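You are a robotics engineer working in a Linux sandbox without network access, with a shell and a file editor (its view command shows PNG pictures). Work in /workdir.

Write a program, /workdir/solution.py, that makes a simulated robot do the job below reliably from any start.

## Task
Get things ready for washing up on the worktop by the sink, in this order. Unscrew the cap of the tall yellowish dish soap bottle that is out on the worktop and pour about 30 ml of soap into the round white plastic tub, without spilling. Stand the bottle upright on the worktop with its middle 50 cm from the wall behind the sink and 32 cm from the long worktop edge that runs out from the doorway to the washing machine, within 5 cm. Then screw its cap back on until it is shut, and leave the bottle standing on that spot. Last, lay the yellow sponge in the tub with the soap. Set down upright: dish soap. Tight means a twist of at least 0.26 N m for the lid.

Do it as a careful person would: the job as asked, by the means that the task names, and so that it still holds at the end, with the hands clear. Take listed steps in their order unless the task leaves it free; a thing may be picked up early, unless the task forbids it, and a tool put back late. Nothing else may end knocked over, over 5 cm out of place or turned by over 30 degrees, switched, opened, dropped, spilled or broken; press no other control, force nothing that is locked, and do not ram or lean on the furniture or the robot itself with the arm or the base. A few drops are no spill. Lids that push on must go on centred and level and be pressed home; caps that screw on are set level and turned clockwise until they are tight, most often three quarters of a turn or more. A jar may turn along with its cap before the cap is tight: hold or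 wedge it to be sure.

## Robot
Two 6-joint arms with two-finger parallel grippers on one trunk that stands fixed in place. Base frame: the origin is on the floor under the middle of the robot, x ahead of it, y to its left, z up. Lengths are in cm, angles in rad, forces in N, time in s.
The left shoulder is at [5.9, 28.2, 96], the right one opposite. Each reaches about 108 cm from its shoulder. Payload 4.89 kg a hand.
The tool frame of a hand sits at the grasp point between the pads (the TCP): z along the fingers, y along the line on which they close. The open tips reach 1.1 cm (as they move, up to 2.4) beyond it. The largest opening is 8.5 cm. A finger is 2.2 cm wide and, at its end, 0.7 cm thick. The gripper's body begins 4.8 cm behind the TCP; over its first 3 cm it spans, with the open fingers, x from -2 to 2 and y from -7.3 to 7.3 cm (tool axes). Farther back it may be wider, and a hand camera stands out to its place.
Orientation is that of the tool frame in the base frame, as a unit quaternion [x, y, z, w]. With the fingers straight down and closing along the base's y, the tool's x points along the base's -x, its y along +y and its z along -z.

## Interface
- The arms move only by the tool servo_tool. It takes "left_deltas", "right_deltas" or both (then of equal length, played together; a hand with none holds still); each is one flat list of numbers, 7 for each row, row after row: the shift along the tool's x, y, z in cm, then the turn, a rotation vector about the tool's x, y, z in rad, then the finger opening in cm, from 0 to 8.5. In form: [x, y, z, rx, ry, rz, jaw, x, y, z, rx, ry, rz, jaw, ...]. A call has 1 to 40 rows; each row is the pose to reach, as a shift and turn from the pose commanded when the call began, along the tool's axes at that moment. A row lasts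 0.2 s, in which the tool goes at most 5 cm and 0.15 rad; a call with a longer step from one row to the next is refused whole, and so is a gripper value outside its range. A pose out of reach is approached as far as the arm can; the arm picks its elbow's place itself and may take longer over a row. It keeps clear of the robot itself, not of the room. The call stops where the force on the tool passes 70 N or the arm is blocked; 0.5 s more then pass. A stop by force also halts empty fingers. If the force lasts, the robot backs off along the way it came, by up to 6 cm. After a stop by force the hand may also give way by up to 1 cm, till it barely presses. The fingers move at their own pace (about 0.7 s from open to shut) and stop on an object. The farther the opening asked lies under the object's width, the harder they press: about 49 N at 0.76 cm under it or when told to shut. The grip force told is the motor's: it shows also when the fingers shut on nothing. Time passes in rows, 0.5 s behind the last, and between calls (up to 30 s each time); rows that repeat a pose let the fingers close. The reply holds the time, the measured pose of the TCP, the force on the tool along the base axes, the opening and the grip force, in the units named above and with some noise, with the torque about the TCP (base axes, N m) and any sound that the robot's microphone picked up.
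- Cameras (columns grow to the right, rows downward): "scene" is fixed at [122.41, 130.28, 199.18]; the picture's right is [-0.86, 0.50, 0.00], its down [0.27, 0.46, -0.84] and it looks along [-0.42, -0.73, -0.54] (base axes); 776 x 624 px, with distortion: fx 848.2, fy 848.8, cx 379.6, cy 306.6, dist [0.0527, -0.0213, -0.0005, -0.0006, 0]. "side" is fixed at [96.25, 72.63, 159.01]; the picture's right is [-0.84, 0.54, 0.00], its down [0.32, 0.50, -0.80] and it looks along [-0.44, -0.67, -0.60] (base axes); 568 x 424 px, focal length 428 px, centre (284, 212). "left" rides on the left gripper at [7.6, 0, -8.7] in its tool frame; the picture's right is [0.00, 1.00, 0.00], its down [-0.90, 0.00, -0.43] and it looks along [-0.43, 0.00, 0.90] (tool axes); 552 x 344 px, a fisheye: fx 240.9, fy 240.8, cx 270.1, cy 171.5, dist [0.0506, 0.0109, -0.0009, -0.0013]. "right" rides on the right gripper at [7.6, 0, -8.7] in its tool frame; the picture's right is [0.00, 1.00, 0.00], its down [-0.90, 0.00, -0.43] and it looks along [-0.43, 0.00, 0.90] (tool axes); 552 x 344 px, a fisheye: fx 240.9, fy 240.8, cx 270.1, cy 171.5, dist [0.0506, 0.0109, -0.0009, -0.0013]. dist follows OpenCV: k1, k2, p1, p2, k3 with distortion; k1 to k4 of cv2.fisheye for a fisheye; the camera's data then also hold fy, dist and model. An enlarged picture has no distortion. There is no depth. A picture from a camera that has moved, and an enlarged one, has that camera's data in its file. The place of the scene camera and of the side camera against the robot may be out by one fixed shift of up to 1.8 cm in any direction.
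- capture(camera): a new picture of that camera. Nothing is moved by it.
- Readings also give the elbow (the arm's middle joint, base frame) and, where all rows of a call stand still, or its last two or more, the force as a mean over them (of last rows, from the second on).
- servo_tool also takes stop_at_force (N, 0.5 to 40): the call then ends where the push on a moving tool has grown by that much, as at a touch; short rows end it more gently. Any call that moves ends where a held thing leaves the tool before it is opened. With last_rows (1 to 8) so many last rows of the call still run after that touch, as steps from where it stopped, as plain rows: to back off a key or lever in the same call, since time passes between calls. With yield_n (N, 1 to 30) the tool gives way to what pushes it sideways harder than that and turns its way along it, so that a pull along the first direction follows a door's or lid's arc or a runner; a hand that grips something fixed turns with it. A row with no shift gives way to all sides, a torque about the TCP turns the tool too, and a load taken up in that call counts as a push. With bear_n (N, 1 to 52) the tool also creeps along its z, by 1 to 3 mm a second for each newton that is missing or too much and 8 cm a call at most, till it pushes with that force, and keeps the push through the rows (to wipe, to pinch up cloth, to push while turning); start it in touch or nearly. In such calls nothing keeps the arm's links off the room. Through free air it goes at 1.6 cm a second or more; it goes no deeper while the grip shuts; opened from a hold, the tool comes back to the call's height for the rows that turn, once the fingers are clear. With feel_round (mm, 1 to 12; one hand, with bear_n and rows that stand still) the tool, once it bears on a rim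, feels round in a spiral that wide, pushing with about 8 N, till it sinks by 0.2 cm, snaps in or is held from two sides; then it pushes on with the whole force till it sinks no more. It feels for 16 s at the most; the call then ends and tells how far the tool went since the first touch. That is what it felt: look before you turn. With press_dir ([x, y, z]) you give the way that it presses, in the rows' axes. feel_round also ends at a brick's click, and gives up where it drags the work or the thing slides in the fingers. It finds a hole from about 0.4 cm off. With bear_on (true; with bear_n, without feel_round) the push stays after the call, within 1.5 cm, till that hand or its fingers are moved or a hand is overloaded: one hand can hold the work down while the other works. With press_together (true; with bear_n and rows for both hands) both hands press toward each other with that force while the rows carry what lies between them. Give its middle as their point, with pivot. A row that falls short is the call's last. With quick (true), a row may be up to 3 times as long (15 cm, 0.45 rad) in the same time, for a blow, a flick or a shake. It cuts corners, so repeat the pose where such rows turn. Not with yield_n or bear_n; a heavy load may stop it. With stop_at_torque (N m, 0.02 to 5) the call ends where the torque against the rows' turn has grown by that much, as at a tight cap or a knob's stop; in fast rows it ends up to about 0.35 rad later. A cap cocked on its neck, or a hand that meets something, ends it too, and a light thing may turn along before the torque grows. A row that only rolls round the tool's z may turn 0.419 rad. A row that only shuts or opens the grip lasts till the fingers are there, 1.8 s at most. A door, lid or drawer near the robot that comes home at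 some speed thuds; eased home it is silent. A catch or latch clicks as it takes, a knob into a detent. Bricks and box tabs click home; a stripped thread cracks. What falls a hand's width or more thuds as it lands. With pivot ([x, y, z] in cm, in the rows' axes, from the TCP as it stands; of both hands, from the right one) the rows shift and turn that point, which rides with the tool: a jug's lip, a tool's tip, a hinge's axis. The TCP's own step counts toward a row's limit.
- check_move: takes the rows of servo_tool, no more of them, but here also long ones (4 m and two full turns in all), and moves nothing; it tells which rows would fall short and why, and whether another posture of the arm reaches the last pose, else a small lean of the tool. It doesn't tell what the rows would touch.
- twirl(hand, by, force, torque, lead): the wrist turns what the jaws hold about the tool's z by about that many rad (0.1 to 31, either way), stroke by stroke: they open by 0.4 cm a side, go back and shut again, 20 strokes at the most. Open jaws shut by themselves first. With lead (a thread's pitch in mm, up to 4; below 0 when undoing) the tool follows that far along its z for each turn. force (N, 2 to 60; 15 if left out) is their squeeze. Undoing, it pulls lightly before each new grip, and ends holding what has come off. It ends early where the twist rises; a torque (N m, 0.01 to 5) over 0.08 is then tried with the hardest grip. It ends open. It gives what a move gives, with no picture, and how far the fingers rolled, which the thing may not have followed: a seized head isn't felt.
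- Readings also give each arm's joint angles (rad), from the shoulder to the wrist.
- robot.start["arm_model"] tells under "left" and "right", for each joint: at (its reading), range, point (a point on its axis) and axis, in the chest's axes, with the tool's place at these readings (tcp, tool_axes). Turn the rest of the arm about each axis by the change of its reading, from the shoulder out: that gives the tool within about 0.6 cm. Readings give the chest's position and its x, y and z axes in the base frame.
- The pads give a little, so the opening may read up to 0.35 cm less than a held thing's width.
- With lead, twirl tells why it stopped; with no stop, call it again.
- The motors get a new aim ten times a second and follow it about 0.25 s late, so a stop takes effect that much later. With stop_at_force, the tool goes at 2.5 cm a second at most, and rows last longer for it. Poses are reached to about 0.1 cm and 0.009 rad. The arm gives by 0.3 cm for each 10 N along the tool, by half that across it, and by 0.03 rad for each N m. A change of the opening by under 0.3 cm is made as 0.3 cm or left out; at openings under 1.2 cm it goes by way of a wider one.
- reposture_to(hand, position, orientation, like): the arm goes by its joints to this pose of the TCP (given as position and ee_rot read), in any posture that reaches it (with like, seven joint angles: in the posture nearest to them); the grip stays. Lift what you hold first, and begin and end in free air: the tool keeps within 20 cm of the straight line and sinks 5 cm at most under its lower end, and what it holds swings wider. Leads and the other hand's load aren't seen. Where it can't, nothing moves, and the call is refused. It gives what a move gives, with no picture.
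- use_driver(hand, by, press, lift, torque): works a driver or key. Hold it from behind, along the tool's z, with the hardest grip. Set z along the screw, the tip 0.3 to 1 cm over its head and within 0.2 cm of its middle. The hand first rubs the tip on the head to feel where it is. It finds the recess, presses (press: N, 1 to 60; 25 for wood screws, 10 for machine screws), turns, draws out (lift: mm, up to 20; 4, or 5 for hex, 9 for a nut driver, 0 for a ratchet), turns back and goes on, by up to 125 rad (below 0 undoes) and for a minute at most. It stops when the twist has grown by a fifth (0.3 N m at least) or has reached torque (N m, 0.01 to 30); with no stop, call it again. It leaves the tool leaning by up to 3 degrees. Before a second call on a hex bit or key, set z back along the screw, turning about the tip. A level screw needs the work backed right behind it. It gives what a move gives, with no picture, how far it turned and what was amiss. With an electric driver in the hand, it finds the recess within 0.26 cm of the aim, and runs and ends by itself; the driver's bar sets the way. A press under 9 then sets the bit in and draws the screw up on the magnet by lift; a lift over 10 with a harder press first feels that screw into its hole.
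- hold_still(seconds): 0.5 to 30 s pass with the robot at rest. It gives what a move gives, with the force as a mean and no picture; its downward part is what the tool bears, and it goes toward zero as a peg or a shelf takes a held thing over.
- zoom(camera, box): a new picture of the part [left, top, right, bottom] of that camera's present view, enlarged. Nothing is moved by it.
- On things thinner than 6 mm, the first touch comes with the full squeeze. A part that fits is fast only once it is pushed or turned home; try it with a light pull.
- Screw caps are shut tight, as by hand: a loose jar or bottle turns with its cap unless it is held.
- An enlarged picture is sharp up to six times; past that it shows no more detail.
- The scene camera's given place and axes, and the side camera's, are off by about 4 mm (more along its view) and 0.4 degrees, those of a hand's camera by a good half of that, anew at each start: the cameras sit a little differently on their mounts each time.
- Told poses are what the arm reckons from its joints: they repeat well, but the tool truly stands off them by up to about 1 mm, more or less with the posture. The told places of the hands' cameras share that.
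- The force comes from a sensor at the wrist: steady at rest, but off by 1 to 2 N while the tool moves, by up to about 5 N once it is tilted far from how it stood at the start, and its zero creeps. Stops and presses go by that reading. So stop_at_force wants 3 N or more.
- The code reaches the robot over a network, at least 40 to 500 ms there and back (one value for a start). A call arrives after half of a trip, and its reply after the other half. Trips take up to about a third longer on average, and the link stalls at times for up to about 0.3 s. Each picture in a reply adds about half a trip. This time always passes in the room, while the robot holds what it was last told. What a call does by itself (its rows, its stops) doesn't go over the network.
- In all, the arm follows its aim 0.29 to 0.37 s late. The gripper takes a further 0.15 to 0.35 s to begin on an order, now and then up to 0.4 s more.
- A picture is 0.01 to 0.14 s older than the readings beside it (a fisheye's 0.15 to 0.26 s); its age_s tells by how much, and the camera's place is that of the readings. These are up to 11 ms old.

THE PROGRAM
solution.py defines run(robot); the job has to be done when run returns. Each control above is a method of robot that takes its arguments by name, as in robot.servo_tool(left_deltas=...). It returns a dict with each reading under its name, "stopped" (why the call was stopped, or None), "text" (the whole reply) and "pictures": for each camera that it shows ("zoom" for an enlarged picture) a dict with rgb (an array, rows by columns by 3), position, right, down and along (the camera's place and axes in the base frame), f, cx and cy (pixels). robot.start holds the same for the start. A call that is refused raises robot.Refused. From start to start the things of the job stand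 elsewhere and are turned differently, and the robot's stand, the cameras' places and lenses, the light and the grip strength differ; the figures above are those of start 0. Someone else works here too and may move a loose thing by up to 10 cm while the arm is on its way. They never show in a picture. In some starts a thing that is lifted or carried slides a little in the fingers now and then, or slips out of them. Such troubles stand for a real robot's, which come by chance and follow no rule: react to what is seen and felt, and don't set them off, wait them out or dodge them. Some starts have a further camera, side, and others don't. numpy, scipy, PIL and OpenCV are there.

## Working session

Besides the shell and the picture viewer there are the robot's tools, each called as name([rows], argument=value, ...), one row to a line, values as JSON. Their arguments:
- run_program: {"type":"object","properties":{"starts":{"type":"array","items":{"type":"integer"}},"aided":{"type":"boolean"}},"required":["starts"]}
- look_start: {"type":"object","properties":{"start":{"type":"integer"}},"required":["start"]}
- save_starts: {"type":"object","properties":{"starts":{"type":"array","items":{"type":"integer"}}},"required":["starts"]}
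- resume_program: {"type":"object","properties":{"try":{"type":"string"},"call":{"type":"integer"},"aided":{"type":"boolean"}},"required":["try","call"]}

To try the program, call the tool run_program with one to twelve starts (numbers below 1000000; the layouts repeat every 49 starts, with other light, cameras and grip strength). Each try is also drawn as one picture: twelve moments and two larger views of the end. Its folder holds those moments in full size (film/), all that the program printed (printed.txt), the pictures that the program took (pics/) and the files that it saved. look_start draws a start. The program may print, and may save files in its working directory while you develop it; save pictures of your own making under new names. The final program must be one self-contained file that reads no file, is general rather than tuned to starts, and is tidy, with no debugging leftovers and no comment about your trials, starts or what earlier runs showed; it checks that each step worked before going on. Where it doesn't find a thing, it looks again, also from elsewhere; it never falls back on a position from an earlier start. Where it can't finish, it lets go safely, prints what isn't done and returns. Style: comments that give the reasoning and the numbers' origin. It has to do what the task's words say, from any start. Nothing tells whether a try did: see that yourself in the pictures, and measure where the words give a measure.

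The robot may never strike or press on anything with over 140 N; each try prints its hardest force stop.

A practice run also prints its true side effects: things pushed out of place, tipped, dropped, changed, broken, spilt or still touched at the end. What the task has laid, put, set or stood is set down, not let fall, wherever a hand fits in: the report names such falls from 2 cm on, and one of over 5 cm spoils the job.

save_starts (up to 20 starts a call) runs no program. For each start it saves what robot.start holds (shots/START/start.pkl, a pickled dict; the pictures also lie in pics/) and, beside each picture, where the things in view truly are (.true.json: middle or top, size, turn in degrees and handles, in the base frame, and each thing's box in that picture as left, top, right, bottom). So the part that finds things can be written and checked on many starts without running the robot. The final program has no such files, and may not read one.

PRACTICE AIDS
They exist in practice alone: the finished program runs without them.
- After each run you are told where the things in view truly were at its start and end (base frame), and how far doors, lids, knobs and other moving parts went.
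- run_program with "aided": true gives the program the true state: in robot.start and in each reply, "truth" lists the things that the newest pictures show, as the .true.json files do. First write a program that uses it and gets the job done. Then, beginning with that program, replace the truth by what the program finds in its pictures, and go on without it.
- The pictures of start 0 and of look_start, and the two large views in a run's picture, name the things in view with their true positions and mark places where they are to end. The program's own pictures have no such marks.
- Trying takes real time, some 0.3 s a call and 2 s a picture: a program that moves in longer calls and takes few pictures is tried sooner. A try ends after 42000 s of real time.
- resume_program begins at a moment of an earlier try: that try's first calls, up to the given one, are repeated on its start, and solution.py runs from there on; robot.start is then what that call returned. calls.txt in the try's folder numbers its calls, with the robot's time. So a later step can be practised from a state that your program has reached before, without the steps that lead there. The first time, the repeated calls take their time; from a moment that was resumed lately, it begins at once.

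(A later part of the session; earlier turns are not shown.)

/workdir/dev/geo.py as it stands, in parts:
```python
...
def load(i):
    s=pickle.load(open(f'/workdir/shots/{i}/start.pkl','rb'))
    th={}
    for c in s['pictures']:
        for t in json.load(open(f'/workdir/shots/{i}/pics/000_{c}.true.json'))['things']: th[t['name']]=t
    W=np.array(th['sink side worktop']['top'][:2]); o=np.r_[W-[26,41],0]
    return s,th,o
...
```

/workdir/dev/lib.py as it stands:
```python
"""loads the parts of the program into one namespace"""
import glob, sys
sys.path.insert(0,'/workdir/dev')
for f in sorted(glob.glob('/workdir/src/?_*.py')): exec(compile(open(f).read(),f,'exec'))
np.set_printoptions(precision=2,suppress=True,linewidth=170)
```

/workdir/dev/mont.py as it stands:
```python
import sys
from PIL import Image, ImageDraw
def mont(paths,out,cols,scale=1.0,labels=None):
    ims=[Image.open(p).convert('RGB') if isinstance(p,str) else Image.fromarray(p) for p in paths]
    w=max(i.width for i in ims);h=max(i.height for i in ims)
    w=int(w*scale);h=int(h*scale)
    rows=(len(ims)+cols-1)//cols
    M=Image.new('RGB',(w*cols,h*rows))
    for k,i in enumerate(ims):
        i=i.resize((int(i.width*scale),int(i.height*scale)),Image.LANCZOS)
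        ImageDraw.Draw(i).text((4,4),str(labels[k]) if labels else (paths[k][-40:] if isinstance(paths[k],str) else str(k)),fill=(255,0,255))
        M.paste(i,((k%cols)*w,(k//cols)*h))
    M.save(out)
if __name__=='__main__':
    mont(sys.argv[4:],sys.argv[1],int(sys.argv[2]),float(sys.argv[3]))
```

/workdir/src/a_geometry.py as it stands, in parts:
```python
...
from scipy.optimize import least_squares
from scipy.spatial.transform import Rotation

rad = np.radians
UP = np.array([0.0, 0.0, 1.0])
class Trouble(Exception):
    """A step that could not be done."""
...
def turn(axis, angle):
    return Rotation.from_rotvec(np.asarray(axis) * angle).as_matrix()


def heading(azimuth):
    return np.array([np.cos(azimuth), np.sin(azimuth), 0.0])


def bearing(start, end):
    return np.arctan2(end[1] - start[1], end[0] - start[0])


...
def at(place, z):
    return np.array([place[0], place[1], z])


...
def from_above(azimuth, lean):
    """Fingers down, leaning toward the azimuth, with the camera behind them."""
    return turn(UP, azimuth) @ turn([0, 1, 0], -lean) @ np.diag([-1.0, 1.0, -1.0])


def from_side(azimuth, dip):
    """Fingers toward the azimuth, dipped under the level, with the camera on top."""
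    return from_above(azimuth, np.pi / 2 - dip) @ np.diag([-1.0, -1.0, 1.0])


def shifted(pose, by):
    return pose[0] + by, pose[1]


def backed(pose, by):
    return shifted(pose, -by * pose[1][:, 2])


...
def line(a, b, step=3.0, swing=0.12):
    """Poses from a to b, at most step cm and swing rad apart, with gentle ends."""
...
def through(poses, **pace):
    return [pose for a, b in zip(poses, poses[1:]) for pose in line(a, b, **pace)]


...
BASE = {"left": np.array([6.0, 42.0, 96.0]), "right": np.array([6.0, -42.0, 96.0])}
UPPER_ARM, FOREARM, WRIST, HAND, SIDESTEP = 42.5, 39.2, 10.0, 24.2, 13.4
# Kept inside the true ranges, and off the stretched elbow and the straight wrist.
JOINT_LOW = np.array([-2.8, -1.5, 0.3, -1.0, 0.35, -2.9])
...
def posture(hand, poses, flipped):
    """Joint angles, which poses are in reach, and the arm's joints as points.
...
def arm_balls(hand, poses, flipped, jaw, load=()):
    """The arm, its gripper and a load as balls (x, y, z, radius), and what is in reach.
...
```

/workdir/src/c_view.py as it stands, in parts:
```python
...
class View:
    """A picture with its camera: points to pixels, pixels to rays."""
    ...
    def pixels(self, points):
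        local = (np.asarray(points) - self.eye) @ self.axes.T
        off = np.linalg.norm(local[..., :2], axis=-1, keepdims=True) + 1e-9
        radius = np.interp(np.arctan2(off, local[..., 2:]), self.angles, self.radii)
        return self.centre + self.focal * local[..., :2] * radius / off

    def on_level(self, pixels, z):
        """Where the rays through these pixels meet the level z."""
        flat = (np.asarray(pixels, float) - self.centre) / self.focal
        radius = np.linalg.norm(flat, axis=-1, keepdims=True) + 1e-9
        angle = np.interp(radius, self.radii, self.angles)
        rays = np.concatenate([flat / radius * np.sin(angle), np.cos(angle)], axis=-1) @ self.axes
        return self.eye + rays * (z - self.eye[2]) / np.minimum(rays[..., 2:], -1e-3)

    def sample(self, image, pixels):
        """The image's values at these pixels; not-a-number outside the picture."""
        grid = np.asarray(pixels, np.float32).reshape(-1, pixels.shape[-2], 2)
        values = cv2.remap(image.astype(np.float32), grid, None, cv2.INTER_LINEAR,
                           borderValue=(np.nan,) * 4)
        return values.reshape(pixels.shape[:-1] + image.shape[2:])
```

View /tmp/m.png

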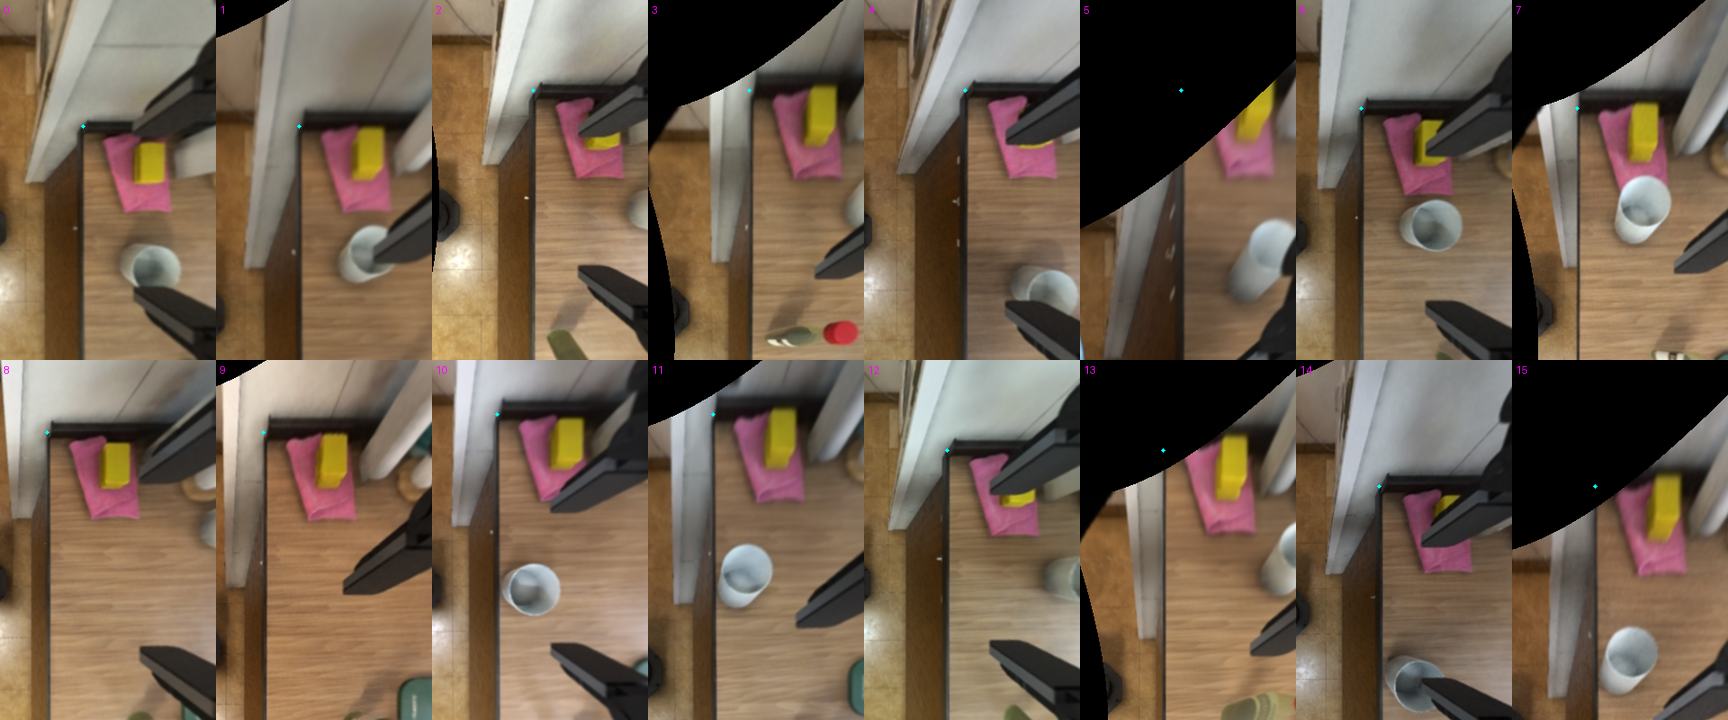

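```bash
cd /workdir && cat > src/d_find.py <<'E'
def find_corner(view):
    """Where the long edge meets the wall, and the edge's turn; None if not seen.

    Seen as a map from above, the wood there is framed by two dark lines: the edge's strip
    and the upstand on the wall, which is 1.3 cm thick.
    """
    cell, best = 0.25, (0.5, None)
    u, v = np.meshgrid(np.arange(20, 85, cell), np.arange(-80, 45, cell))
    for angle in rad(np.arange(-15, 15.1, 0.5)):
        grid = np.stack([u, v, np.full_like(u, WORKTOP)], axis=-1) @ turn(UP, angle).T
        light = np.log(view.sample(view.rgb[..., 0], view.pixels(grid)))
        edge = np.nan_to_num(np.roll(light, -2, 1) - np.roll(light, 2, 1))
        upstand = np.nan_to_num(np.roll(light, -8, 0) - np.roll(light, -2, 0))
        score = np.minimum(cv2.blur(edge, (1, 160), anchor=(0, 0)), 1.5)
        score = score.clip(0) * cv2.blur(upstand, (30, 1), anchor=(0, 0)).clip(0)
        row, column = np.unravel_index(score.argmax(), score.shape)
        if score[row, column] > best[0]:
            best = score[row, column], (at(grid[row, column], 0), angle)
    return best
E
cat > /tmp/t.py <<'E'
import sys; sys.path.insert(0,'/workdir/dev')
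from lib import *
import geo,time
import lib; lib.WORKTOP=90.
for i in range(40):
    s,th,o=geo.load(i)
    t=time.time()
    sc,r=find_corner(View(s['pictures']['right']))
    print(i,round(sc,2),(r[0]-o)[:2] if r else None,np.degrees(r[1]).round(1) if r else None,round(time.time()-t,1))
E
python3 /tmp/t.py
```

```text
0 1.65 [41.11 67.38] -7.0 0.9
1 1.49 [40.53 78.93] -6.0 0.9
2 2.48 [-33.33  92.  ] 7.0 0.9
3 1.28 [43.17 61.84] -10.5 0.9
4 1.89 [36.39 76.6 ] -7.5 0.9
5 1.52 [47.19 74.25] -9.0 0.9
6 2.69 [-28.25  92.93] 9.0 0.9
7 1.64 [44.61 76.24] -4.5 0.9
8 2.35 [-33.36  93.4 ] 10.0 0.9
9 1.66 [43.97 77.76] -3.5 0.9
10 1.59 [42.92 66.88] -10.5 0.9
11 2.07 [39.29 72.  ] -4.0 0.9
12 1.28 [40.53 68.93] -6.0 0.8
13 1.5 [33.97 82.76] -3.5 0.9
14 1.5 [37.07 65.53] -1.5 0.9
15 2.43 [42.95 80.02] -2.0 0.9
16 1.54 [35.53 68.93] -6.0 0.9
17 1.6 [46.11 72.38] -7.0 0.9
18 2.44 [-28.43  93.14] 9.5 0.9
19 1.67 [-37.48  93.63] 15.0 0.9
20 1.46 [40.23 69.7 ] -5.5 1.1
21 2.47 [-28.11  93.44] 10.0 1.3
22 1.53 [39.93 75.47] -5.0 1.0
23 1.61 [52.68 77.67] -10.0 0.9
24 2.38 [42.5  97.51] -1.0 0.9
25 1.71 [36.11 72.38] -7.0 0.9
26 1.81 [36.11 72.38] -7.0 0.9
27 1.43 [35.53 64.18] 2.0 0.9
28 1.38 [43.38 65.29] -11.5 1.0
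29 1.68 [31.69 61.76] -0.5 0.9
30 1.81 [33.97 82.76] -3.5 1.0
31 1.78 [33.54 74.26] -2.5 1.1
32 1.5 [41.11 72.38] -7.0 1.0
33 1.98 [39.61 76.24] -4.5 0.8
34 1.63 [40.18 70.45] -5.0 0.9
35 1.68 [40.82 78.16] -6.5 0.9
36 1.87 [-32.48  88.63] 15.0 0.9
37 2.71 [-28.37  93.38] 11.0 0.9
38 1.97 [-37.96  83.5 ] 15.0 0.9
39 1.51 [45.53 73.93] -6.0 0.9
```

```bash
cd /workdir && cat > src/d_find.py <<'E'
def find_corner(view):
    """Where the long edge meets the wall, and the edge's turn; None if not seen.

    Seen as a map from above, the wood there is framed by two dark lines: the edge's strip
    and the upstand on the wall, which is 1.3 cm thick. The score is the share of the first
    40 cm of the one and 7.5 cm of the other that shows such a step from dark to wood.
    """
    cell, best = 0.25, (0.35, None)
    u, v = np.meshgrid(np.arange(20, 85, cell), np.arange(-80, 45, cell))
    for angle in rad(np.arange(-15, 15.1, 0.5)):
        grid = np.stack([u, v, np.full_like(u, WORKTOP)], axis=-1) @ turn(UP, angle).T
        rgb = np.nan_to_num(view.sample(view.rgb, view.pixels(grid)), nan=1)
        light, wood = np.log(rgb[..., 0]), rgb[..., 0] > 1.15 * rgb[..., 2]

        def step(axis, dark, bright):
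            rise = np.roll(light, -bright, axis) - np.roll(light, -dark, axis)
            return np.tanh(rise) * np.roll(wood, -bright, axis) * (np.roll(light, -dark, axis) > 2)

        score = np.minimum(cv2.blur(step(1, -2, 2), (1, 160), anchor=(0, 0)),
                           cv2.blur(step(0, 2, 8), (30, 1), anchor=(0, 0)))
        row, column = np.unravel_index(score.argmax(), score.shape)
        if score[row, column] > best[0]:
            best = score[row, column], (at(grid[row, column], 0), angle)
    return best
E
python3 /tmp/t.py
```

```text
0 0.58 [0.72 0.93] 2.0 1.2
1 0.68 [1.03 0.6 ] 1.0 0.9
2 0.7 [1.16 1.4 ] 1.5 1.0
3 0.55 [2.04 0.9 ] 2.5 1.0
4 0.73 [1.17 0.9 ] 1.5 1.2
5 0.71 [1.91 1.16] 1.5 1.1
6 0.71 [1.03 0.85] 1.0 1.0
7 0.71 [1.53 1.15] 1.5 1.0
8 0.74 [1.   0.75] 0.0 1.0
9 0.75 [0.75 1.  ] 0.0 1.1
10 0.56 [1.5  0.87] 2.5 1.3
11 0.66 [1.4  1.28] 1.5 1.3
12 0.71 [1.09 1.35] 1.0 1.2
13 0.7 [1.19 0.4 ] 1.5 1.3
14 0.74 [0.93 0.52] 1.5 1.4
15 0.63 [1.4  0.78] 2.0 1.3
16 0.63 [1.15 1.16] 1.5 1.1
17 0.66 [43.3  79.27] -2.5 1.0
18 0.7 [1.02 1.35] 1.0 1.0
19 0.73 [1.28 0.85] 1.0 1.0
20 0.68 [1.15 1.28] 1.5 1.0
21 0.74 [0.75 1.  ] 0.0 1.0
22 0.68 [1.45 0.36] 1.0 1.0
23 0.71 [0.93 0.84] 0.5 1.1
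24 0.73 [0.5  0.75] 0.0 1.0
25 0.64 [1.39 1.12] 2.0 1.0
26 0.53 [0.16 0.78] -0.5 1.0
27 0.77 [1.05 0.68] 0.5 1.0
28 0.7 [1.2 0.1] 1.0 1.0
29 0.78 [32.35 61.77] -1.5 1.0
30 0.73 [0.89 0.97] 0.5 1.0
31 0.72 [0.92 0.65] 1.5 1.1
32 0.65 [0.7  0.59] 1.0 1.3
33 0.73 [0.93 1.35] 1.0 1.1
34 0.73 [1.36 0.61] 1.0 1.8
35 0.74 [1.13 1.18] 0.5 1.4
36 0.74 [1.45 0.02] 1.0 1.6
37 0.69 [1.27 1.35] 1.0 1.5
38 0.67 [1.35 0.86] 1.0 1.9
39 0.57 [1.13 1.27] 2.0 1.3
```

```bash
cd /workdir && cat > src/d_find.py <<'E'
def find_corner(view):
    """Where the long edge meets the wall, and the edge's turn; None if not seen.

    In a map from above, the wood is framed by two dark lines: the edge's strip, 0.8 cm wide
    and the longest such line, and the upstand on the wall, 1.9 cm thick.
    """
    cell = 0.25
    u, v = np.meshgrid(np.arange(20, 85, cell), np.arange(-85, 50, cell))

    def steps(angle):
        grid = np.stack([u, v, np.full_like(u, WORKTOP)], axis=-1) @ turn(UP, angle).T
        rgb = np.nan_to_num(view.sample(view.rgb, view.pixels(grid)), nan=1)
        light, wood = np.log(rgb[..., 0]), rgb[..., 0] > 1.15 * rgb[..., 2]
        return grid, *(np.tanh(np.roll(light, -2, axis) - np.roll(light, 2, axis))
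                       * np.roll(wood, -2, axis) * (np.roll(light, 2, axis) > 2)
                       for axis in (1, 0))

    angle = max(rad(np.arange(-15, 15.1, 0.5)), key=lambda a: steps(a)[1].mean(axis=0).max())
    grid, along_edge, along_wall = steps(angle)
    column = along_edge.mean(axis=0).argmax()
    upstand = np.median(along_wall[:, column + 2:column + 22], axis=1)
    row = upstand.argmax()
    if min(upstand[row], np.median(along_edge[row:row + 160, column])) < 0.25:
        return None
    return at(grid[row, column] - turn(UP, angle) @ [0.8, 1.9, 0], 0), angle
E
sed -i 's/sc,r=find_corner/r=find_corner/; s/round(sc,2),//' /tmp/t.py; python3 /tmp/t.py | paste - - - -
```

```text
0 [-0.8  0.1] 0.0 1.3	1 [-0.3  -0.15] 0.0 1.3	2 [-0.3  0.6] 0.0 1.2	3 [0.45 0.1 ] 0.0 1.2
4 [-0.3  0.1] 0.0 1.2	5 [0.7  0.35] 0.0 1.2	6 [-0.05 -0.15] 0.0 1.2	7 [0.55 0.23] 0.5 1.2
8 [ 0.2 -0.4] 0.0 1.2	9 [-0.05  0.1 ] 0.0 1.2	10 [0.05 0.02] 0.5 1.2	11 [-0.05  0.35] 0.0 1.2
12 [-0.35  0.43] -0.5 1.2	13 [ 0.1  -0.44] 0.5 1.2	14 [-0.3 -0.4] 0.0 1.2	15 [-0.05  0.1 ] 0.0 1.2
16 [-0.3   0.35] 0.0 1.5	17 [-0.3  0.1] 0.0 1.4	18 [-0.05  0.35] 0.0 1.2	19 [ 0.2  -0.15] 0.0 1.2
20 [-0.3   0.35] 0.0 1.4	21 [-0.19 -0.07] -0.5 1.2	22 [ 0.2 -0.4] 0.0 1.2	23 [-0.05 -0.15] 0.0 1.3
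24 [-0.3 -0.4] 0.0 1.2	25 [-0.05  0.1 ] 0.0 1.2	26 [-0.3  -0.15] 0.0 1.2	27 [-0.05 -0.15] 0.0 1.2
28 [-0.05 -0.9 ] 0.0 1.2	29 [-0.05  0.6 ] 0.0 1.2	30 [0.09 0.06] 0.5 1.2	31 [-0.24 -0.19] 0.5 1.2
32 [-0.3  -0.15] 0.0 1.1	33 [-0.05  0.6 ] 0.0 1.1	34 [ 0.2  -0.15] 0.0 1.2	35 [0.2  0.35] 0.0 1.2
36 [ 0.45 -0.9 ] 0.0 1.2	37 [0.2  0.35] 0.0 1.2	38 [-0.05 -0.15] 0.0 1.1	39 [-0.55  0.35] 0.0 1.2
```

```bash
cd /workdir && cat > src/b_room.py <<'E'
# ---------------------------------------------------------------- the room and its things
# Sizes and heights were measured in pictures of the room.

WORKTOP = 90.0
# What stands there for good, as boxes in the worktop's own frame: from the long edge,
# from the wall behind the sink, and from the floor.
FIXTURES = np.array([
    [[-13, -15, 0], [300, 0.5, 300]],     # wall and door frame
    [[0, 0, 90], [300, 3, 96.5]],         # upstand
    [[3, 0, 148], [300, 32, 300]],        # wall cupboard
    [[26, 3, 90], [36.5, 15.5, 112]],     # paper roll
    [[35.5, 3, 90], [52, 21, 119]],       # roll on its holder, spray bottle
    [[52, 0, 80], [110, 62, 90.5]],       # sink
    [[36.5, 68, 90], [64, 84, 93.5]],     # juicer's foot
    [[45, 69.5, 90], [64, 82.5, 140]],    # juicer's sieve and lever
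    [[29, 84.5, 90], [37, 92.5, 100]],    # glass
    [[33, 88, 90], [50, 107, 113.5]],     # coffee mill
])
GOAL = (32.0, 50.0)                       # from the task

CAP_Z, CAP_RADIUS, CAP_HEIGHT = 111.5, 1.6, 1.6    # its middle on the shut, standing bottle
RING_Z, LIP_Z = 110.2, 112.0                       # the red ring on the neck; the mouth
BODY = np.array([3.6, 2.15])                       # half axes of the oval body
SHOULDER_Z = 104.0                                 # from here the body narrows to the neck
TUB_RIM_Z, TUB_RIM, TUB_FOOT = 97.0, 5.85, 5.0
SPONGE = np.array([9.5, 5.8, 3.8])
# Upright cylinders (radius, top) that hold each loose thing.
HULLS = {"bottle": [(3.7, 106.0), (2.3, 112.5)], "tub": [(6.1, TUB_RIM_Z)],
         "sponge": [(5.5, 95.0)]}


class Room:
    """Where the worktop lies, and where the loose things were last seen."""

    def __init__(self, corner, angle):
        self.corner, self.angle, self.axes = corner, angle, turn(UP, angle)
        self.things = {}

    def place(self, from_edge, from_wall, z=WORKTOP):
        return self.corner + self.axes @ [from_edge, from_wall, z]

    def local(self, points):
        return (points - self.corner) @ self.axes

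    def within_reach(self, points):
        """Whether the points lie over the free stretch of worktop that the job is done on."""
        u, v, _ = np.moveaxis(self.local(points), -1, 0)
        return (u > -2) & (u < 58) & (v > 2) & (v < 110)

    def clearance(self, balls, skip=()):
        """Least gap in cm between these balls and the room, bar the things to skip."""
        balls = balls.reshape(-1, 4)
        centres, radii = balls[:, :3], balls[:, 3]
        local = self.local(centres)[:, None]
        outside = np.maximum(FIXTURES[:, 0] - local, local - FIXTURES[:, 1]).clip(0)
        gaps = [np.linalg.norm(outside, axis=2).min(axis=1),
                np.hypot(centres[:, 0] + 1, centres[:, 1]) - 5]        # the robot's mast
        for name, place in self.things.items():
            for radius, top in HULLS[name] if name not in skip else ():
                sideways = np.linalg.norm(centres[:, :2] - place[:2], axis=1) - radius
                gaps.append(np.hypot(sideways.clip(0), (centres[:, 2] - top).clip(0)))
        # Hands work close over the worktop, so it counts only where it is all but touched.
        height = centres[:, 2] - WORKTOP
        gaps.append(np.where(height - radii < 0.8, height - 0.8, np.inf))
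        return np.min(gaps - radii)
E
cat > src/e_hands.py <<'E'
# ---------------------------------------------------------------- moving the hands

OPEN = 8.5
ROOMY = 4.0     # cm of clearance beyond which more is no better
# Places to wait at, drawn back from the worktop and apart from each other.
REST = {"left": (np.array([30.0, 38.0, 128.0]), from_above(0, 0)),
        "right": (np.array([30.0, -16.0, 128.0]), from_above(0, 0))}
REST_FLIPPED = (np.array([36.0, -6.0, 118.0]), from_side(rad(45), rad(25)))


class Hand:
    """One arm: its readings, its moves and what it would pass on its way."""

    def __init__(self, job, name):
        self.job, self.name = job, name
        self.aim, self.jaw, self.load = self.pose, OPEN, ()

    def reading(self, what):
        return np.array(self.job.now[f"{self.name}_{what}"])

    @property
    def pose(self):
        return self.reading("position"), Rotation.from_quat(self.reading("ee_rot")).as_matrix()

    @property
    def flipped(self):
        return self.reading("joint angles")[5] < 0

    def play(self, poses, **limits):
        """Goes through the poses; returns why it was stopped, or None.

        Rows count from the commanded pose, which under load is not the measured one, so
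        that is kept as self.aim.
        """
        for first in range(0, len(poses), 40):
            (place, axes), part = self.aim, poses[first:first + 40]
            rows = [[*(p - place) @ axes, *Rotation.from_matrix(axes.T @ a).as_rotvec(), self.jaw]
                    for p, a in part]
            stopped = self.job.call("servo_tool", **limits,
                                    **{f"{self.name}_deltas": np.ravel(rows).tolist()})
            if stopped:
                for hand in (self.job.left, self.job.right):
                    hand.aim = hand.pose
                return stopped
            self.aim = part[-1]
        return None

    def move(self, pose, step=2.5, swing=0.1, **limits):
        return self.play(line(self.aim, pose, step, swing), **limits)

    def shift(self, by, step=2.5, **limits):
        return self.move(shifted(self.aim, by), step, **limits)

    def grip(self, jaw):
        """Sets the opening; returns the one reached."""
        self.jaw = jaw
        self.play([self.aim] * 2)
        return float(self.reading("gripper_width"))

    def balls(self, poses, jaw=None, load=None, flipped=None):
        return arm_balls(self.name, poses, self.flipped if flipped is None else flipped,
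                         self.jaw if jaw is None else jaw, self.load if load is None else load)

    def clearance(self, poses, skip=(), other=None, **state):
        """Least gap to the room and the other arm, up to ROOMY; far below 0 out of reach.

        The other arm is taken as it stands, unless its balls are given.
        """
        balls, reached = self.balls(poses, **state)
        if not reached.all():
            return -100.0
        if other is None:
            partner = self.job.right if self is self.job.left else self.job.left
            other = partner.balls([partner.pose])[0]
        balls, other = balls.reshape(-1, 4), np.reshape(other, (-1, 4))
        between = cdist(balls[:, :3], other[:, :3]) - balls[:, 3:] - other[:, 3]
        return min(self.job.room.clearance(balls, skip), between.min(initial=ROOMY))

    def travel(self, goal, skip=(), step=3.0):
        """Goes through free air: straight, else over or round what is in the way."""
        start = self.aim = self.pose
        rest = REST_FLIPPED if self.flipped else REST[self.name]

        def raised(pose, z):
            return at(pose[0], max(z, pose[0][2])), pose[1]

        routes = [[start, goal]]
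        for z in (104, 112, 118, 126, 134):
            routes += [[start, raised(start, z), raised(goal, z), goal],
                       [start, raised(start, z), (raised(goal, z)[0], start[1]), goal],
                       [start, (raised(start, z)[0], goal[1]), raised(goal, z), goal]]
        if not self.load:
            routes += [[start, raised(start, z), rest, raised(goal, z), goal] for z in (0, 120)]
        gaps = np.array([self.clearance(through(route), skip) for route in routes])
        if gaps.max() < min(0.0, self.clearance([start], skip) - 0.1):
            raise Trouble(f"the {self.name} hand has no clear way")
        route = routes[np.argmax(gaps > min(gaps.max(), 3.0) - 0.2)]
        stopped = self.play(through(route, step=step))
        if stopped or np.linalg.norm(self.pose[0] - goal[0]) > 1.0:
            raise Trouble(f"the {self.name} hand did not get there: {stopped}")
        self.aim = self.pose

    def change_wrist(self, flipped):
        """Flips the right wrist or turns it back, between its two places of rest."""
        start, goal = (REST[self.name], REST_FLIPPED)[::1 if flipped else -1]
        self.travel(start)
        joints = posture(self.name, [goal], flipped)[0][0]
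        self.job.call("reposture_to", hand=self.name, position=goal[0].tolist(),
                      orientation=Rotation.from_matrix(goal[1]).as_quat().tolist(),
                      like=np.insert(joints, 2, 0).tolist())
        self.aim = self.pose
        if self.flipped != flipped:
            raise Trouble("the wrist did not change its posture")

    def look(self, point=None, size=None):
        """The hand camera's picture, or an enlargement of size cm round the point."""
        if point is None:
            return View(self.job.robot.capture(camera=self.name)["pictures"][self.name])
        place, axes = self.pose
        wide = View({**self.job.lenses[self.name], "position": place + axes @ CAMERA,
                     **dict(zip(("right", "down", "along"), CAMERA_AXES @ axes.T))})
        half = size / 2 * wide.focal[0] / np.linalg.norm(point - wide.eye)
        middle = wide.pixels(point).clip(20, wide.size - 20)
        box = np.r_[(middle - half).clip(0), np.minimum(middle + half, wide.size)]
        reply = self.job.robot.zoom(camera=self.name, box=box.astype(int).tolist())
        return View(reply["pictures"]["zoom"])


def watching(point, azimuth, lean, distance):
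    """The pose from which a hand's camera sees the point well clear of the fingers."""
    axes = from_above(azimuth, lean)
    return point - axes @ (CAMERA + distance * np.array([-0.17, 0.0, 0.985])), axes
E
python3 - <<'E'
import re
p='/workdir/src/a_geometry.py';s=open(p).read()
s=s.replace("from scipy.spatial.transform","from scipy.spatial.distance import cdist\nfrom scipy.spatial.transform")
s=s.replace("# Kept inside the true","CAMERA = np.array([7.6, 0.0, -8.7])     # a hand's camera and its axes, in the tool's frame\nCAMERA_AXES = np.array([[0.0, 1.0, 0.0], [-0.9, 0.0, -0.43], [-0.43, 0.0, 0.9]])\n# Kept inside the true")
open(p,'w').write(s)
E
python3 - <<'E'
import sys; sys.path.insert(0,'/workdir/dev')
from lib import *
import geo,kin
s,th,o=geo.load(0)
A=kin.Arm(s['arm_model']['right'])
q0=posture('right',[REST['right']],False);q1=posture('right',[REST_FLIPPED],True)
print(q0[:2],q1[:2])
for t in np.linspace(0,1,9):
    p,R,P,_=A.fk(q0[0][0]*(1-t)+q1[0][0]*t)
    l=REST['right'][0]*(1-t)+REST_FLIPPED[0]*t
    print(p,np.linalg.norm(p-l).round(1),P[2],P[3])
for i in (0,5,17):
  s,th,o=geo.load(i)
  for h in('left','right'):
    p=s['pictures'][h];R=Rotation.from_quat(s[h+'_ee_rot']).as_matrix()
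    print(R.T@(p['position']-np.array(s[h+'_position'])),R.T@np.array(p['along']),R.T@np.array(p['right']),p['f'],p['cx'],p['cy'],p['rgb'].shape)
E
```

```text
(array([[ 0.44, -0.31,  1.47,  1.16,  1.57,  0.44]]), array([ True])) (array([[ 0.39, -0.32,  1.87, -0.49, -1.22, -0.17]]), array([ True]))
[ 30.   -16.   127.99] 0.0 [ -6.2  -46.92 136.42] [ 26.31 -31.74 152.2 ]
[ 21.81 -10.88 125.87] 9.8 [ -6.26 -46.87 136.41] [ 27.   -31.57 150.41]
[ 15.64  -5.86 127.5 ] 17.7 [ -6.33 -46.82 136.4 ] [ 27.6  -31.44 148.58]
[ 13.32  -1.12 131.04] 23.0 [ -6.39 -46.77 136.38] [ 28.13 -31.35 146.73]
[ 15.33   2.78 134.09] 25.0 [ -6.45 -46.71 136.37] [ 28.58 -31.3  144.85]
[ 20.7    4.97 134.59] 23.5 [ -6.52 -46.66 136.36] [ 28.94 -31.3  142.94]
[ 27.41   4.55 131.54] 18.5 [ -6.58 -46.61 136.34] [ 29.21 -31.34 141.03]
[ 33.12   0.9  125.42] 10.4 [ -6.64 -46.55 136.33] [ 29.4  -31.41 139.1 ]
[ 36.01  -6.   118.  ] 0.0 [ -6.71 -46.5  136.32] [ 29.51 -31.52 137.16]
[ 7.47  0.06 -8.74] [-0.43 -0.    0.9 ] [-0.  1.  0.] 240.9 270.1 171.5 (344, 552, 3)
[ 7.58 -0.02 -8.61] [-0.43 -0.    0.9 ] [0. 1. 0.] 240.9 270.1 171.5 (344, 552, 3)
[ 7.5  -0.11 -8.73] [-0.43  0.    0.9 ] [-0.  1. -0.] 240.9 270.1 171.5 (344, 552, 3)
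[ 7.57  0.   -8.57] [-0.43  0.    0.9 ] [ 0.  1. -0.] 240.9 270.1 171.5 (344, 552, 3)
[ 7.54  0.11 -8.74] [-0.43  0.    0.9 ] [0. 1. 0.] 240.9 270.1 171.5 (344, 552, 3)
[ 7.6   0.   -8.56] [-0.43 -0.    0.9 ] [0. 1. 0.] 240.9 270.1 171.5 (344, 552, 3)
```

```bash
cd /workdir && python3 - <<'E'
import sys; sys.path.insert(0,'/workdir/dev')
from lib import *
import geo,kin
s,th,o=geo.load(0)
A=kin.Arm(s['arm_model']['right'])
a=(np.array([30.,0,128]),from_above(rad(110),rad(55))@turn([0,0,1],rad(90)))
a=(np.array([30.,-2,128]),turn([1,0,0],rad(55))@from_above(rad(20),0))
b=(np.array([40.,-2,124]),from_side(rad(70),rad(0)))
q0=posture('right',[a],False);q1=posture('right',[b],True)
print(q0[:2],q1[:2])
for t in np.linspace(0,1,9):
    p,R,P,_=A.fk(q0[0][0]*(1-t)+q1[0][0]*t)
    l=a[0]*(1-t)+b[0]*t
    print(p,np.linalg.norm(p-l).round(1),P[2],P[3])
M=[]
for i in range(40):
  s,th,o=geo.load(i)
  for h in('left','right'):
    p=s['pictures'][h];R=Rotation.from_quat(s[h+'_ee_rot']).as_matrix()
    M.append(np.r_[R.T@(p['position']-np.array(s[h+'_position'])),R.T@np.array(p['along']),R.T@np.array(p['right'])])
M=np.array(M);np.set_printoptions(precision=4);print(M[::2].mean(0),M[1::2].mean(0),M.std(0),sep='\n')
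# do the fingers sit at the same pixels in each start?
from mont import mont
ims=[geo.load(i)[0]['pictures']['left']['rgb'][190:330,150:400] for i in range(12)]
mont(ims,'/tmp/m.png',3,2.2)
E
```

```text
(array([[ 0.26, -0.49,  1.93,  1.79,  0.66,  0.08]]), array([ True])) (array([[ 0.14, -0.27,  1.91,  0.08, -0.49, -0.  ]]), array([ True]))
[ 30.  -2. 128.] 0.0 [-13.46 -46.4  133.54] [ 24.14 -36.5  138.47]
[ 28.11  -0.97 127.3 ] 3.3 [-12.5  -45.87 134.08] [ 25.35 -36.48 138.02]
[ 27.08  -0.14 127.57] 5.8 [-11.51 -45.36 134.59] [ 26.55 -36.49 137.54]
[ 27.2    0.49 128.36] 7.3 [-10.5  -44.88 135.07] [ 27.75 -36.54 137.03]
[ 28.51   0.87 129.13] 7.8 [ -9.47 -44.43 135.52] [ 28.93 -36.63 136.49]
[ 30.86   0.91 129.38] 7.3 [ -8.42 -44.   135.94] [ 30.1  -36.75 135.91]
[ 33.89   0.5  128.72] 5.8 [ -7.34 -43.61 136.33] [ 31.26 -36.9  135.31]
[ 37.13  -0.44 126.93] 3.3 [ -6.25 -43.24 136.69] [ 32.41 -37.09 134.67]
[ 40.    -1.99 124.01] 0.0 [ -5.14 -42.9  137.01] [ 33.54 -37.31 134.01]
[ 7.5723  0.011  -8.7226 -0.4303  0.0002  0.9027  0.0004  1.     -0.0001]
[ 7.5697 -0.0021 -8.5856 -0.4303  0.0001  0.9027  0.0002  1.     -0.0001]
[0.0552 0.0562 0.0715 0.0009 0.0009 0.0004 0.001  0.     0.0009]
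```

View /tmp/m.png

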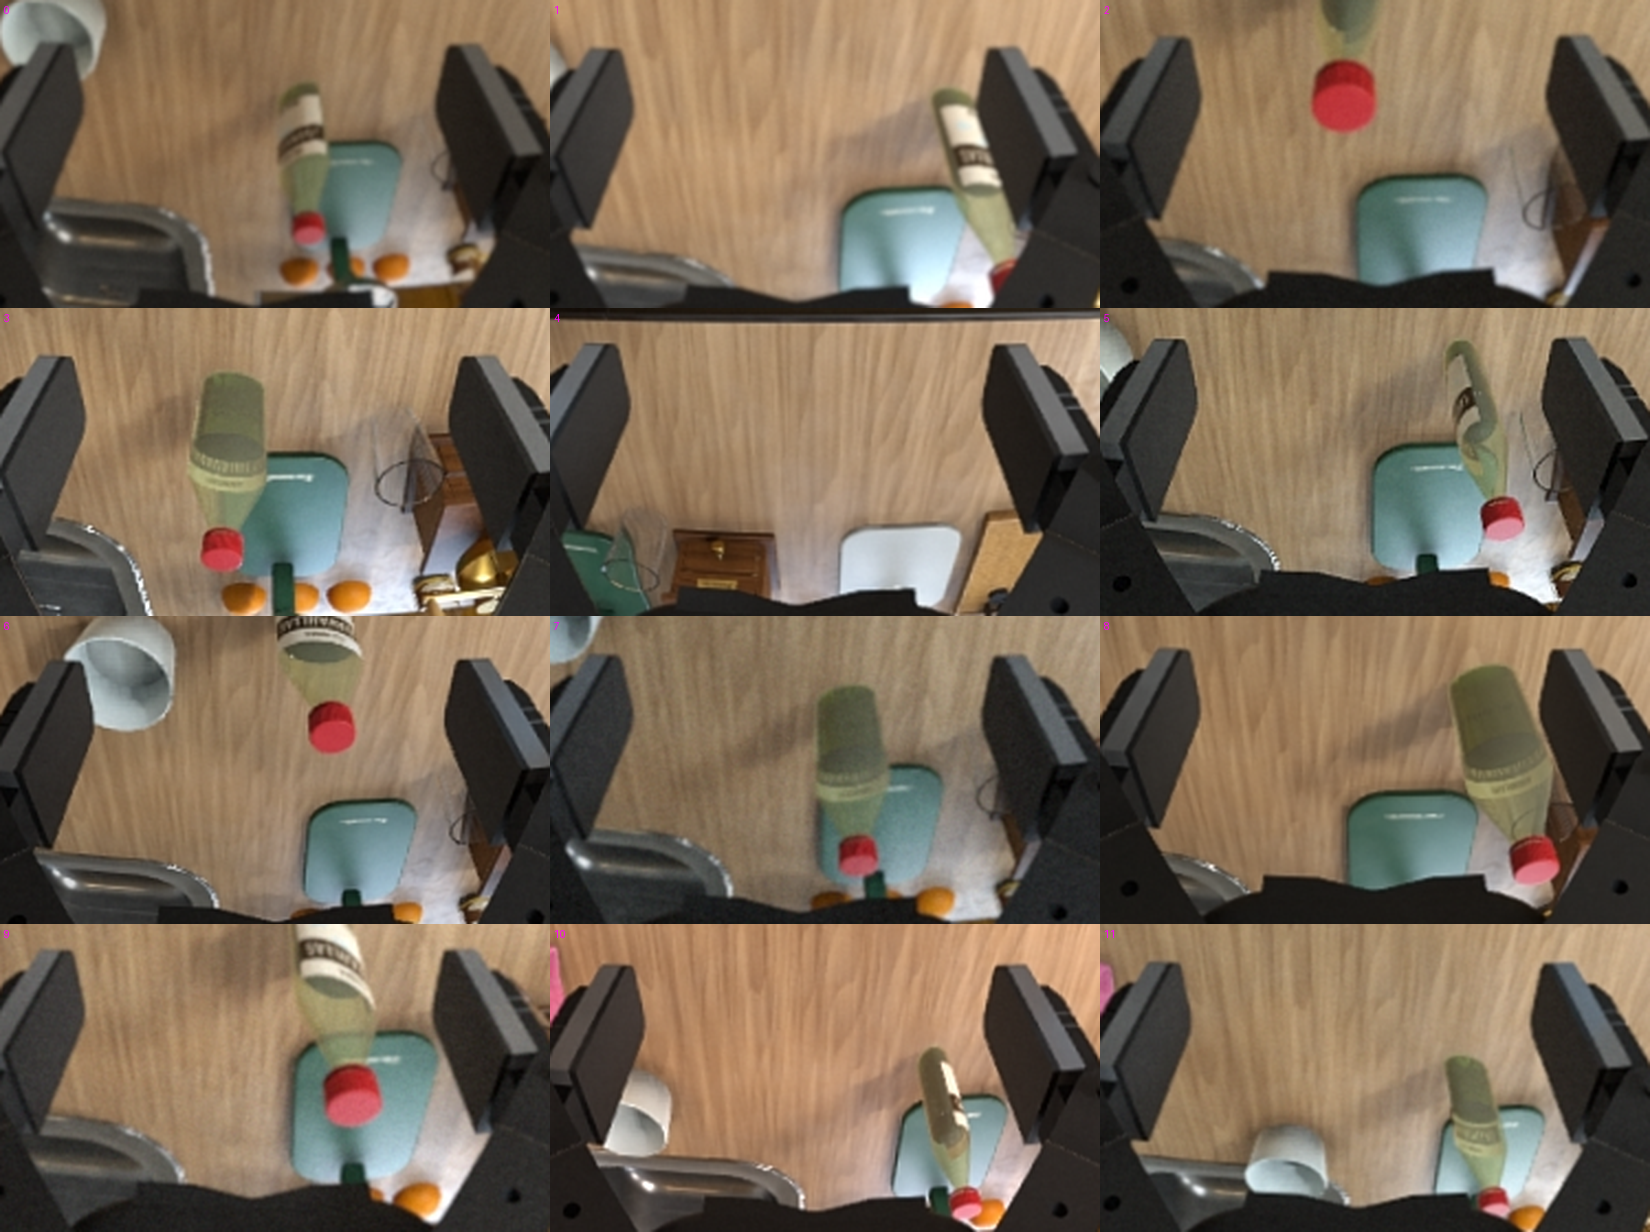

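```bash
cd /workdir && python3 - <<'E'
p='/workdir/src/e_hands.py';s=open(p).read()
old=s[s.index("# Places to wait at"):s.index("class Hand")]
new='''# Places to wait at, by hand and by whether its wrist is flipped: drawn back from the
# worktop, the door frame and each other.
REST = {("left", False): (np.array([30.0, 38.0, 128.0]), from_above(0, 0)),
        ("right", False): (np.array([30.0, -12.0, 125.0]), from_above(0, 0)),
        ("right", True): (np.array([38.0, -12.0, 112.0]), from_side(rad(35), rad(10)))}
# The right wrist is flipped where it is nearly straight, so that the hand sweeps little.
BEFORE_FLIP = (np.array([32.0, 5.0, 128.0]), turn(heading(0), rad(55)) @ from_above(rad(20), 0))
AFTER_FLIP = (np.array([40.0, 6.0, 126.0]), from_side(rad(80), 0))


'''
s=s.replace(old,new)
s=s.replace("rest = REST_FLIPPED if self.flipped else REST[self.name]","rest = REST[self.name, self.flipped]")
s=s.replace('''"""Flips the right wrist or turns it back, between its two places of rest."""
        start, goal = (REST[self.name], REST_FLIPPED)[::1 if flipped else -1]''','''"""Flips the right wrist or turns it back."""
        start, goal = (BEFORE_FLIP, AFTER_FLIP) if flipped else (AFTER_FLIP, BEFORE_FLIP)''')
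s=s.replace('return self.reading("joint angles")[5] < 0','return bool(self.reading("joint angles")[5] < 0)')
s=s.replace('''    def change_wrist''','''    def rest(self):
        self.travel(REST[self.name, self.flipped])

    def change_wrist''')
open(p,'w').write(s)
p='/workdir/src/a_geometry.py';s=open(p).read()
s=s.replace("CAMERA = np.array([7.6, 0.0, -8.7])     #","CAMERA = np.array([7.6, 0.0, -8.7])     #")
open(p,'w').write(s)
E
cat >> src/d_find.py <<'E'


def redness(rgb):
    """Over 0 on the cap and the ring; oranges, pink cloth and wood hold more green or blue."""
    return 0.42 - np.maximum(rgb[..., 1], rgb[..., 2]) / rgb[..., 0]


def rings(middle, levels):
    """Points on level circles, each (height over the middle, radius), round the middle."""
    around = np.linspace(0, 2 * np.pi, 72, endpoint=False)
    circle = np.c_[np.cos(around), np.sin(around), 0 * around]
    return np.vstack([middle + height * UP + radius * circle for height, radius in levels])


def blobs(mask, least):
    """The pixels of each patch of the mask that has that many, the largest first."""
    count, labels, stats, _ = cv2.connectedComponentsWithStats(mask.astype(np.uint8))
    order = sorted(range(1, count), key=lambda k: -stats[k, cv2.CC_STAT_AREA])
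    return [np.argwhere(labels == k)[:, ::-1] for k in order if stats[k, cv2.CC_STAT_AREA] >= least]


def fit_outline(sights, shape, guess):
    """The numbers for which shape's points fill the patches seen, and the misfit in cm.

    Each sight is a view and a patch of it. Outlines are compared by how far they reach in 36
    directions; a few of them may be off where something stands in front.
    """
    ways = rings(np.zeros(3), [(0, 1)])[::2, :2].T
    reaches = [(patch @ ways).max(axis=0) + 0.4 for _, patch in sights]

    def misfit(numbers):
        points = shape(numbers)
        return np.concatenate([((view.pixels(points) @ ways).max(axis=0) - reach)
                               * np.linalg.norm(points.mean(axis=0) - view.eye) / view.focal[0]
                               for (view, _), reach in zip(sights, reaches)])

    rough = least_squares(misfit, guess, loss="soft_l1", f_scale=0.2)
    fine = least_squares(misfit, rough.x, loss="cauchy", f_scale=0.08)
    return fine.x, np.percentile(np.abs(fine.fun), 70)


def shut_cap(place):
    half = CAP_HEIGHT / 2
    return rings(at(place, CAP_Z), [(half, CAP_RADIUS), (-half, CAP_RADIUS), (RING_Z - CAP_Z, 1.6)])


def find_cap(view, room):
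    """The middle of the cap on the standing bottle, or None."""
    found = []
    for patch in blobs(redness(view.rgb) > 0, 30)[:8]:
        guess = view.on_level(patch.mean(axis=0), CAP_Z)
        if room.within_reach(guess):
            place, misfit = fit_outline([(view, patch)], shut_cap, guess[:2])
            found.append((misfit, *place))
    return at(min(found)[1:], CAP_Z) if found and min(found)[0] < 0.35 else None
E
cat > dev/make.py <<'E'
"""python3 dev/make.py [hookfile]: joins src parts to solution.py; with a hook file, a dev build"""
import glob, sys
s='\n\n'.join(open(f).read().rstrip('\n')+'\n' for f in sorted(glob.glob('/workdir/src/?_*.py')))
for h in sys.argv[1:]: s+='\n\n'+open(h).read()
open('/workdir/solution.py','w').write(s)
E
cat > src/f_job.py <<'E'
class Job:
    def __init__(self, robot):
        self.robot, self.now, self.room = robot, robot.start, None
        self.lenses = robot.start["pictures"]
        self.left, self.right = Hand(self, "left"), Hand(self, "right")

    def call(self, control, **arguments):
        self.now = getattr(self.robot, control)(**arguments)
        return self.now["stopped"]
E
cat > dev/h_survey.py <<'E'
import pickle,time
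np.set_printoptions(precision=2,suppress=True,linewidth=170)
def run(robot):
    t0=time.time()
    j=Job(robot);T={t['name']:t for t in robot.start['truth']}
    j.room=room=Room(*find_corner(View(robot.start['pictures']['right'])))
    L,R=j.left,j.right
    def tr(r):
        for t in r.get('truth',[]): T[t['name']]=t
    cap0=robot.capture
    def cap(**k):
        r=cap0(**k);tr(r);return r
    robot.capture=cap
    L.rest();R.change_wrist(True);print(j.now['text'][-300:]);R.rest()
    L.travel(watching(room.place(24,62),room.angle,rad(22),56))
    v=L.look();c=find_cap(v,room);B=np.array(T['dish soap']['centre']);print('cap',c-B if c is not None else None)
    room.things={'bottle':B,'tub':np.array(T['food tub']['centre']),'sponge':np.array(T['sponge']['centre'])}
    tub=room.things['tub']
    L.look(at(tub,94),22)
    az=bearing(BASE['left'],B)
    L.travel(watching(at(B,CAP_Z),az,rad(-8),20))
    v=L.look();L.look(at(B,104),14)
    c=find_cap(v,room);print('cap',c-T['dish soap']['centre'] if c is not None else None)
    ax=from_above(az,rad(20));g=(at(T['dish soap']['centre'],CAP_Z)-1.65*ax[:,2],ax)
    L.jaw=6
    L.travel(backed(g,7));v=L.look(at(B,106),16)
    c=find_cap(v,room);print('cap',c-T['dish soap']['centre'] if c is not None else None)
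    S=np.array(T['sponge']['centre'])
    L.travel(watching(S,rad(-85),rad(30),32));L.look();L.look(S,20)
    pickle.dump(T,open('truth.pkl','wb'))
    print(time.time()-t0,j.now['time'])
E
python3 dev/make.py dev/h_survey.py
```

```text
(no output)
```

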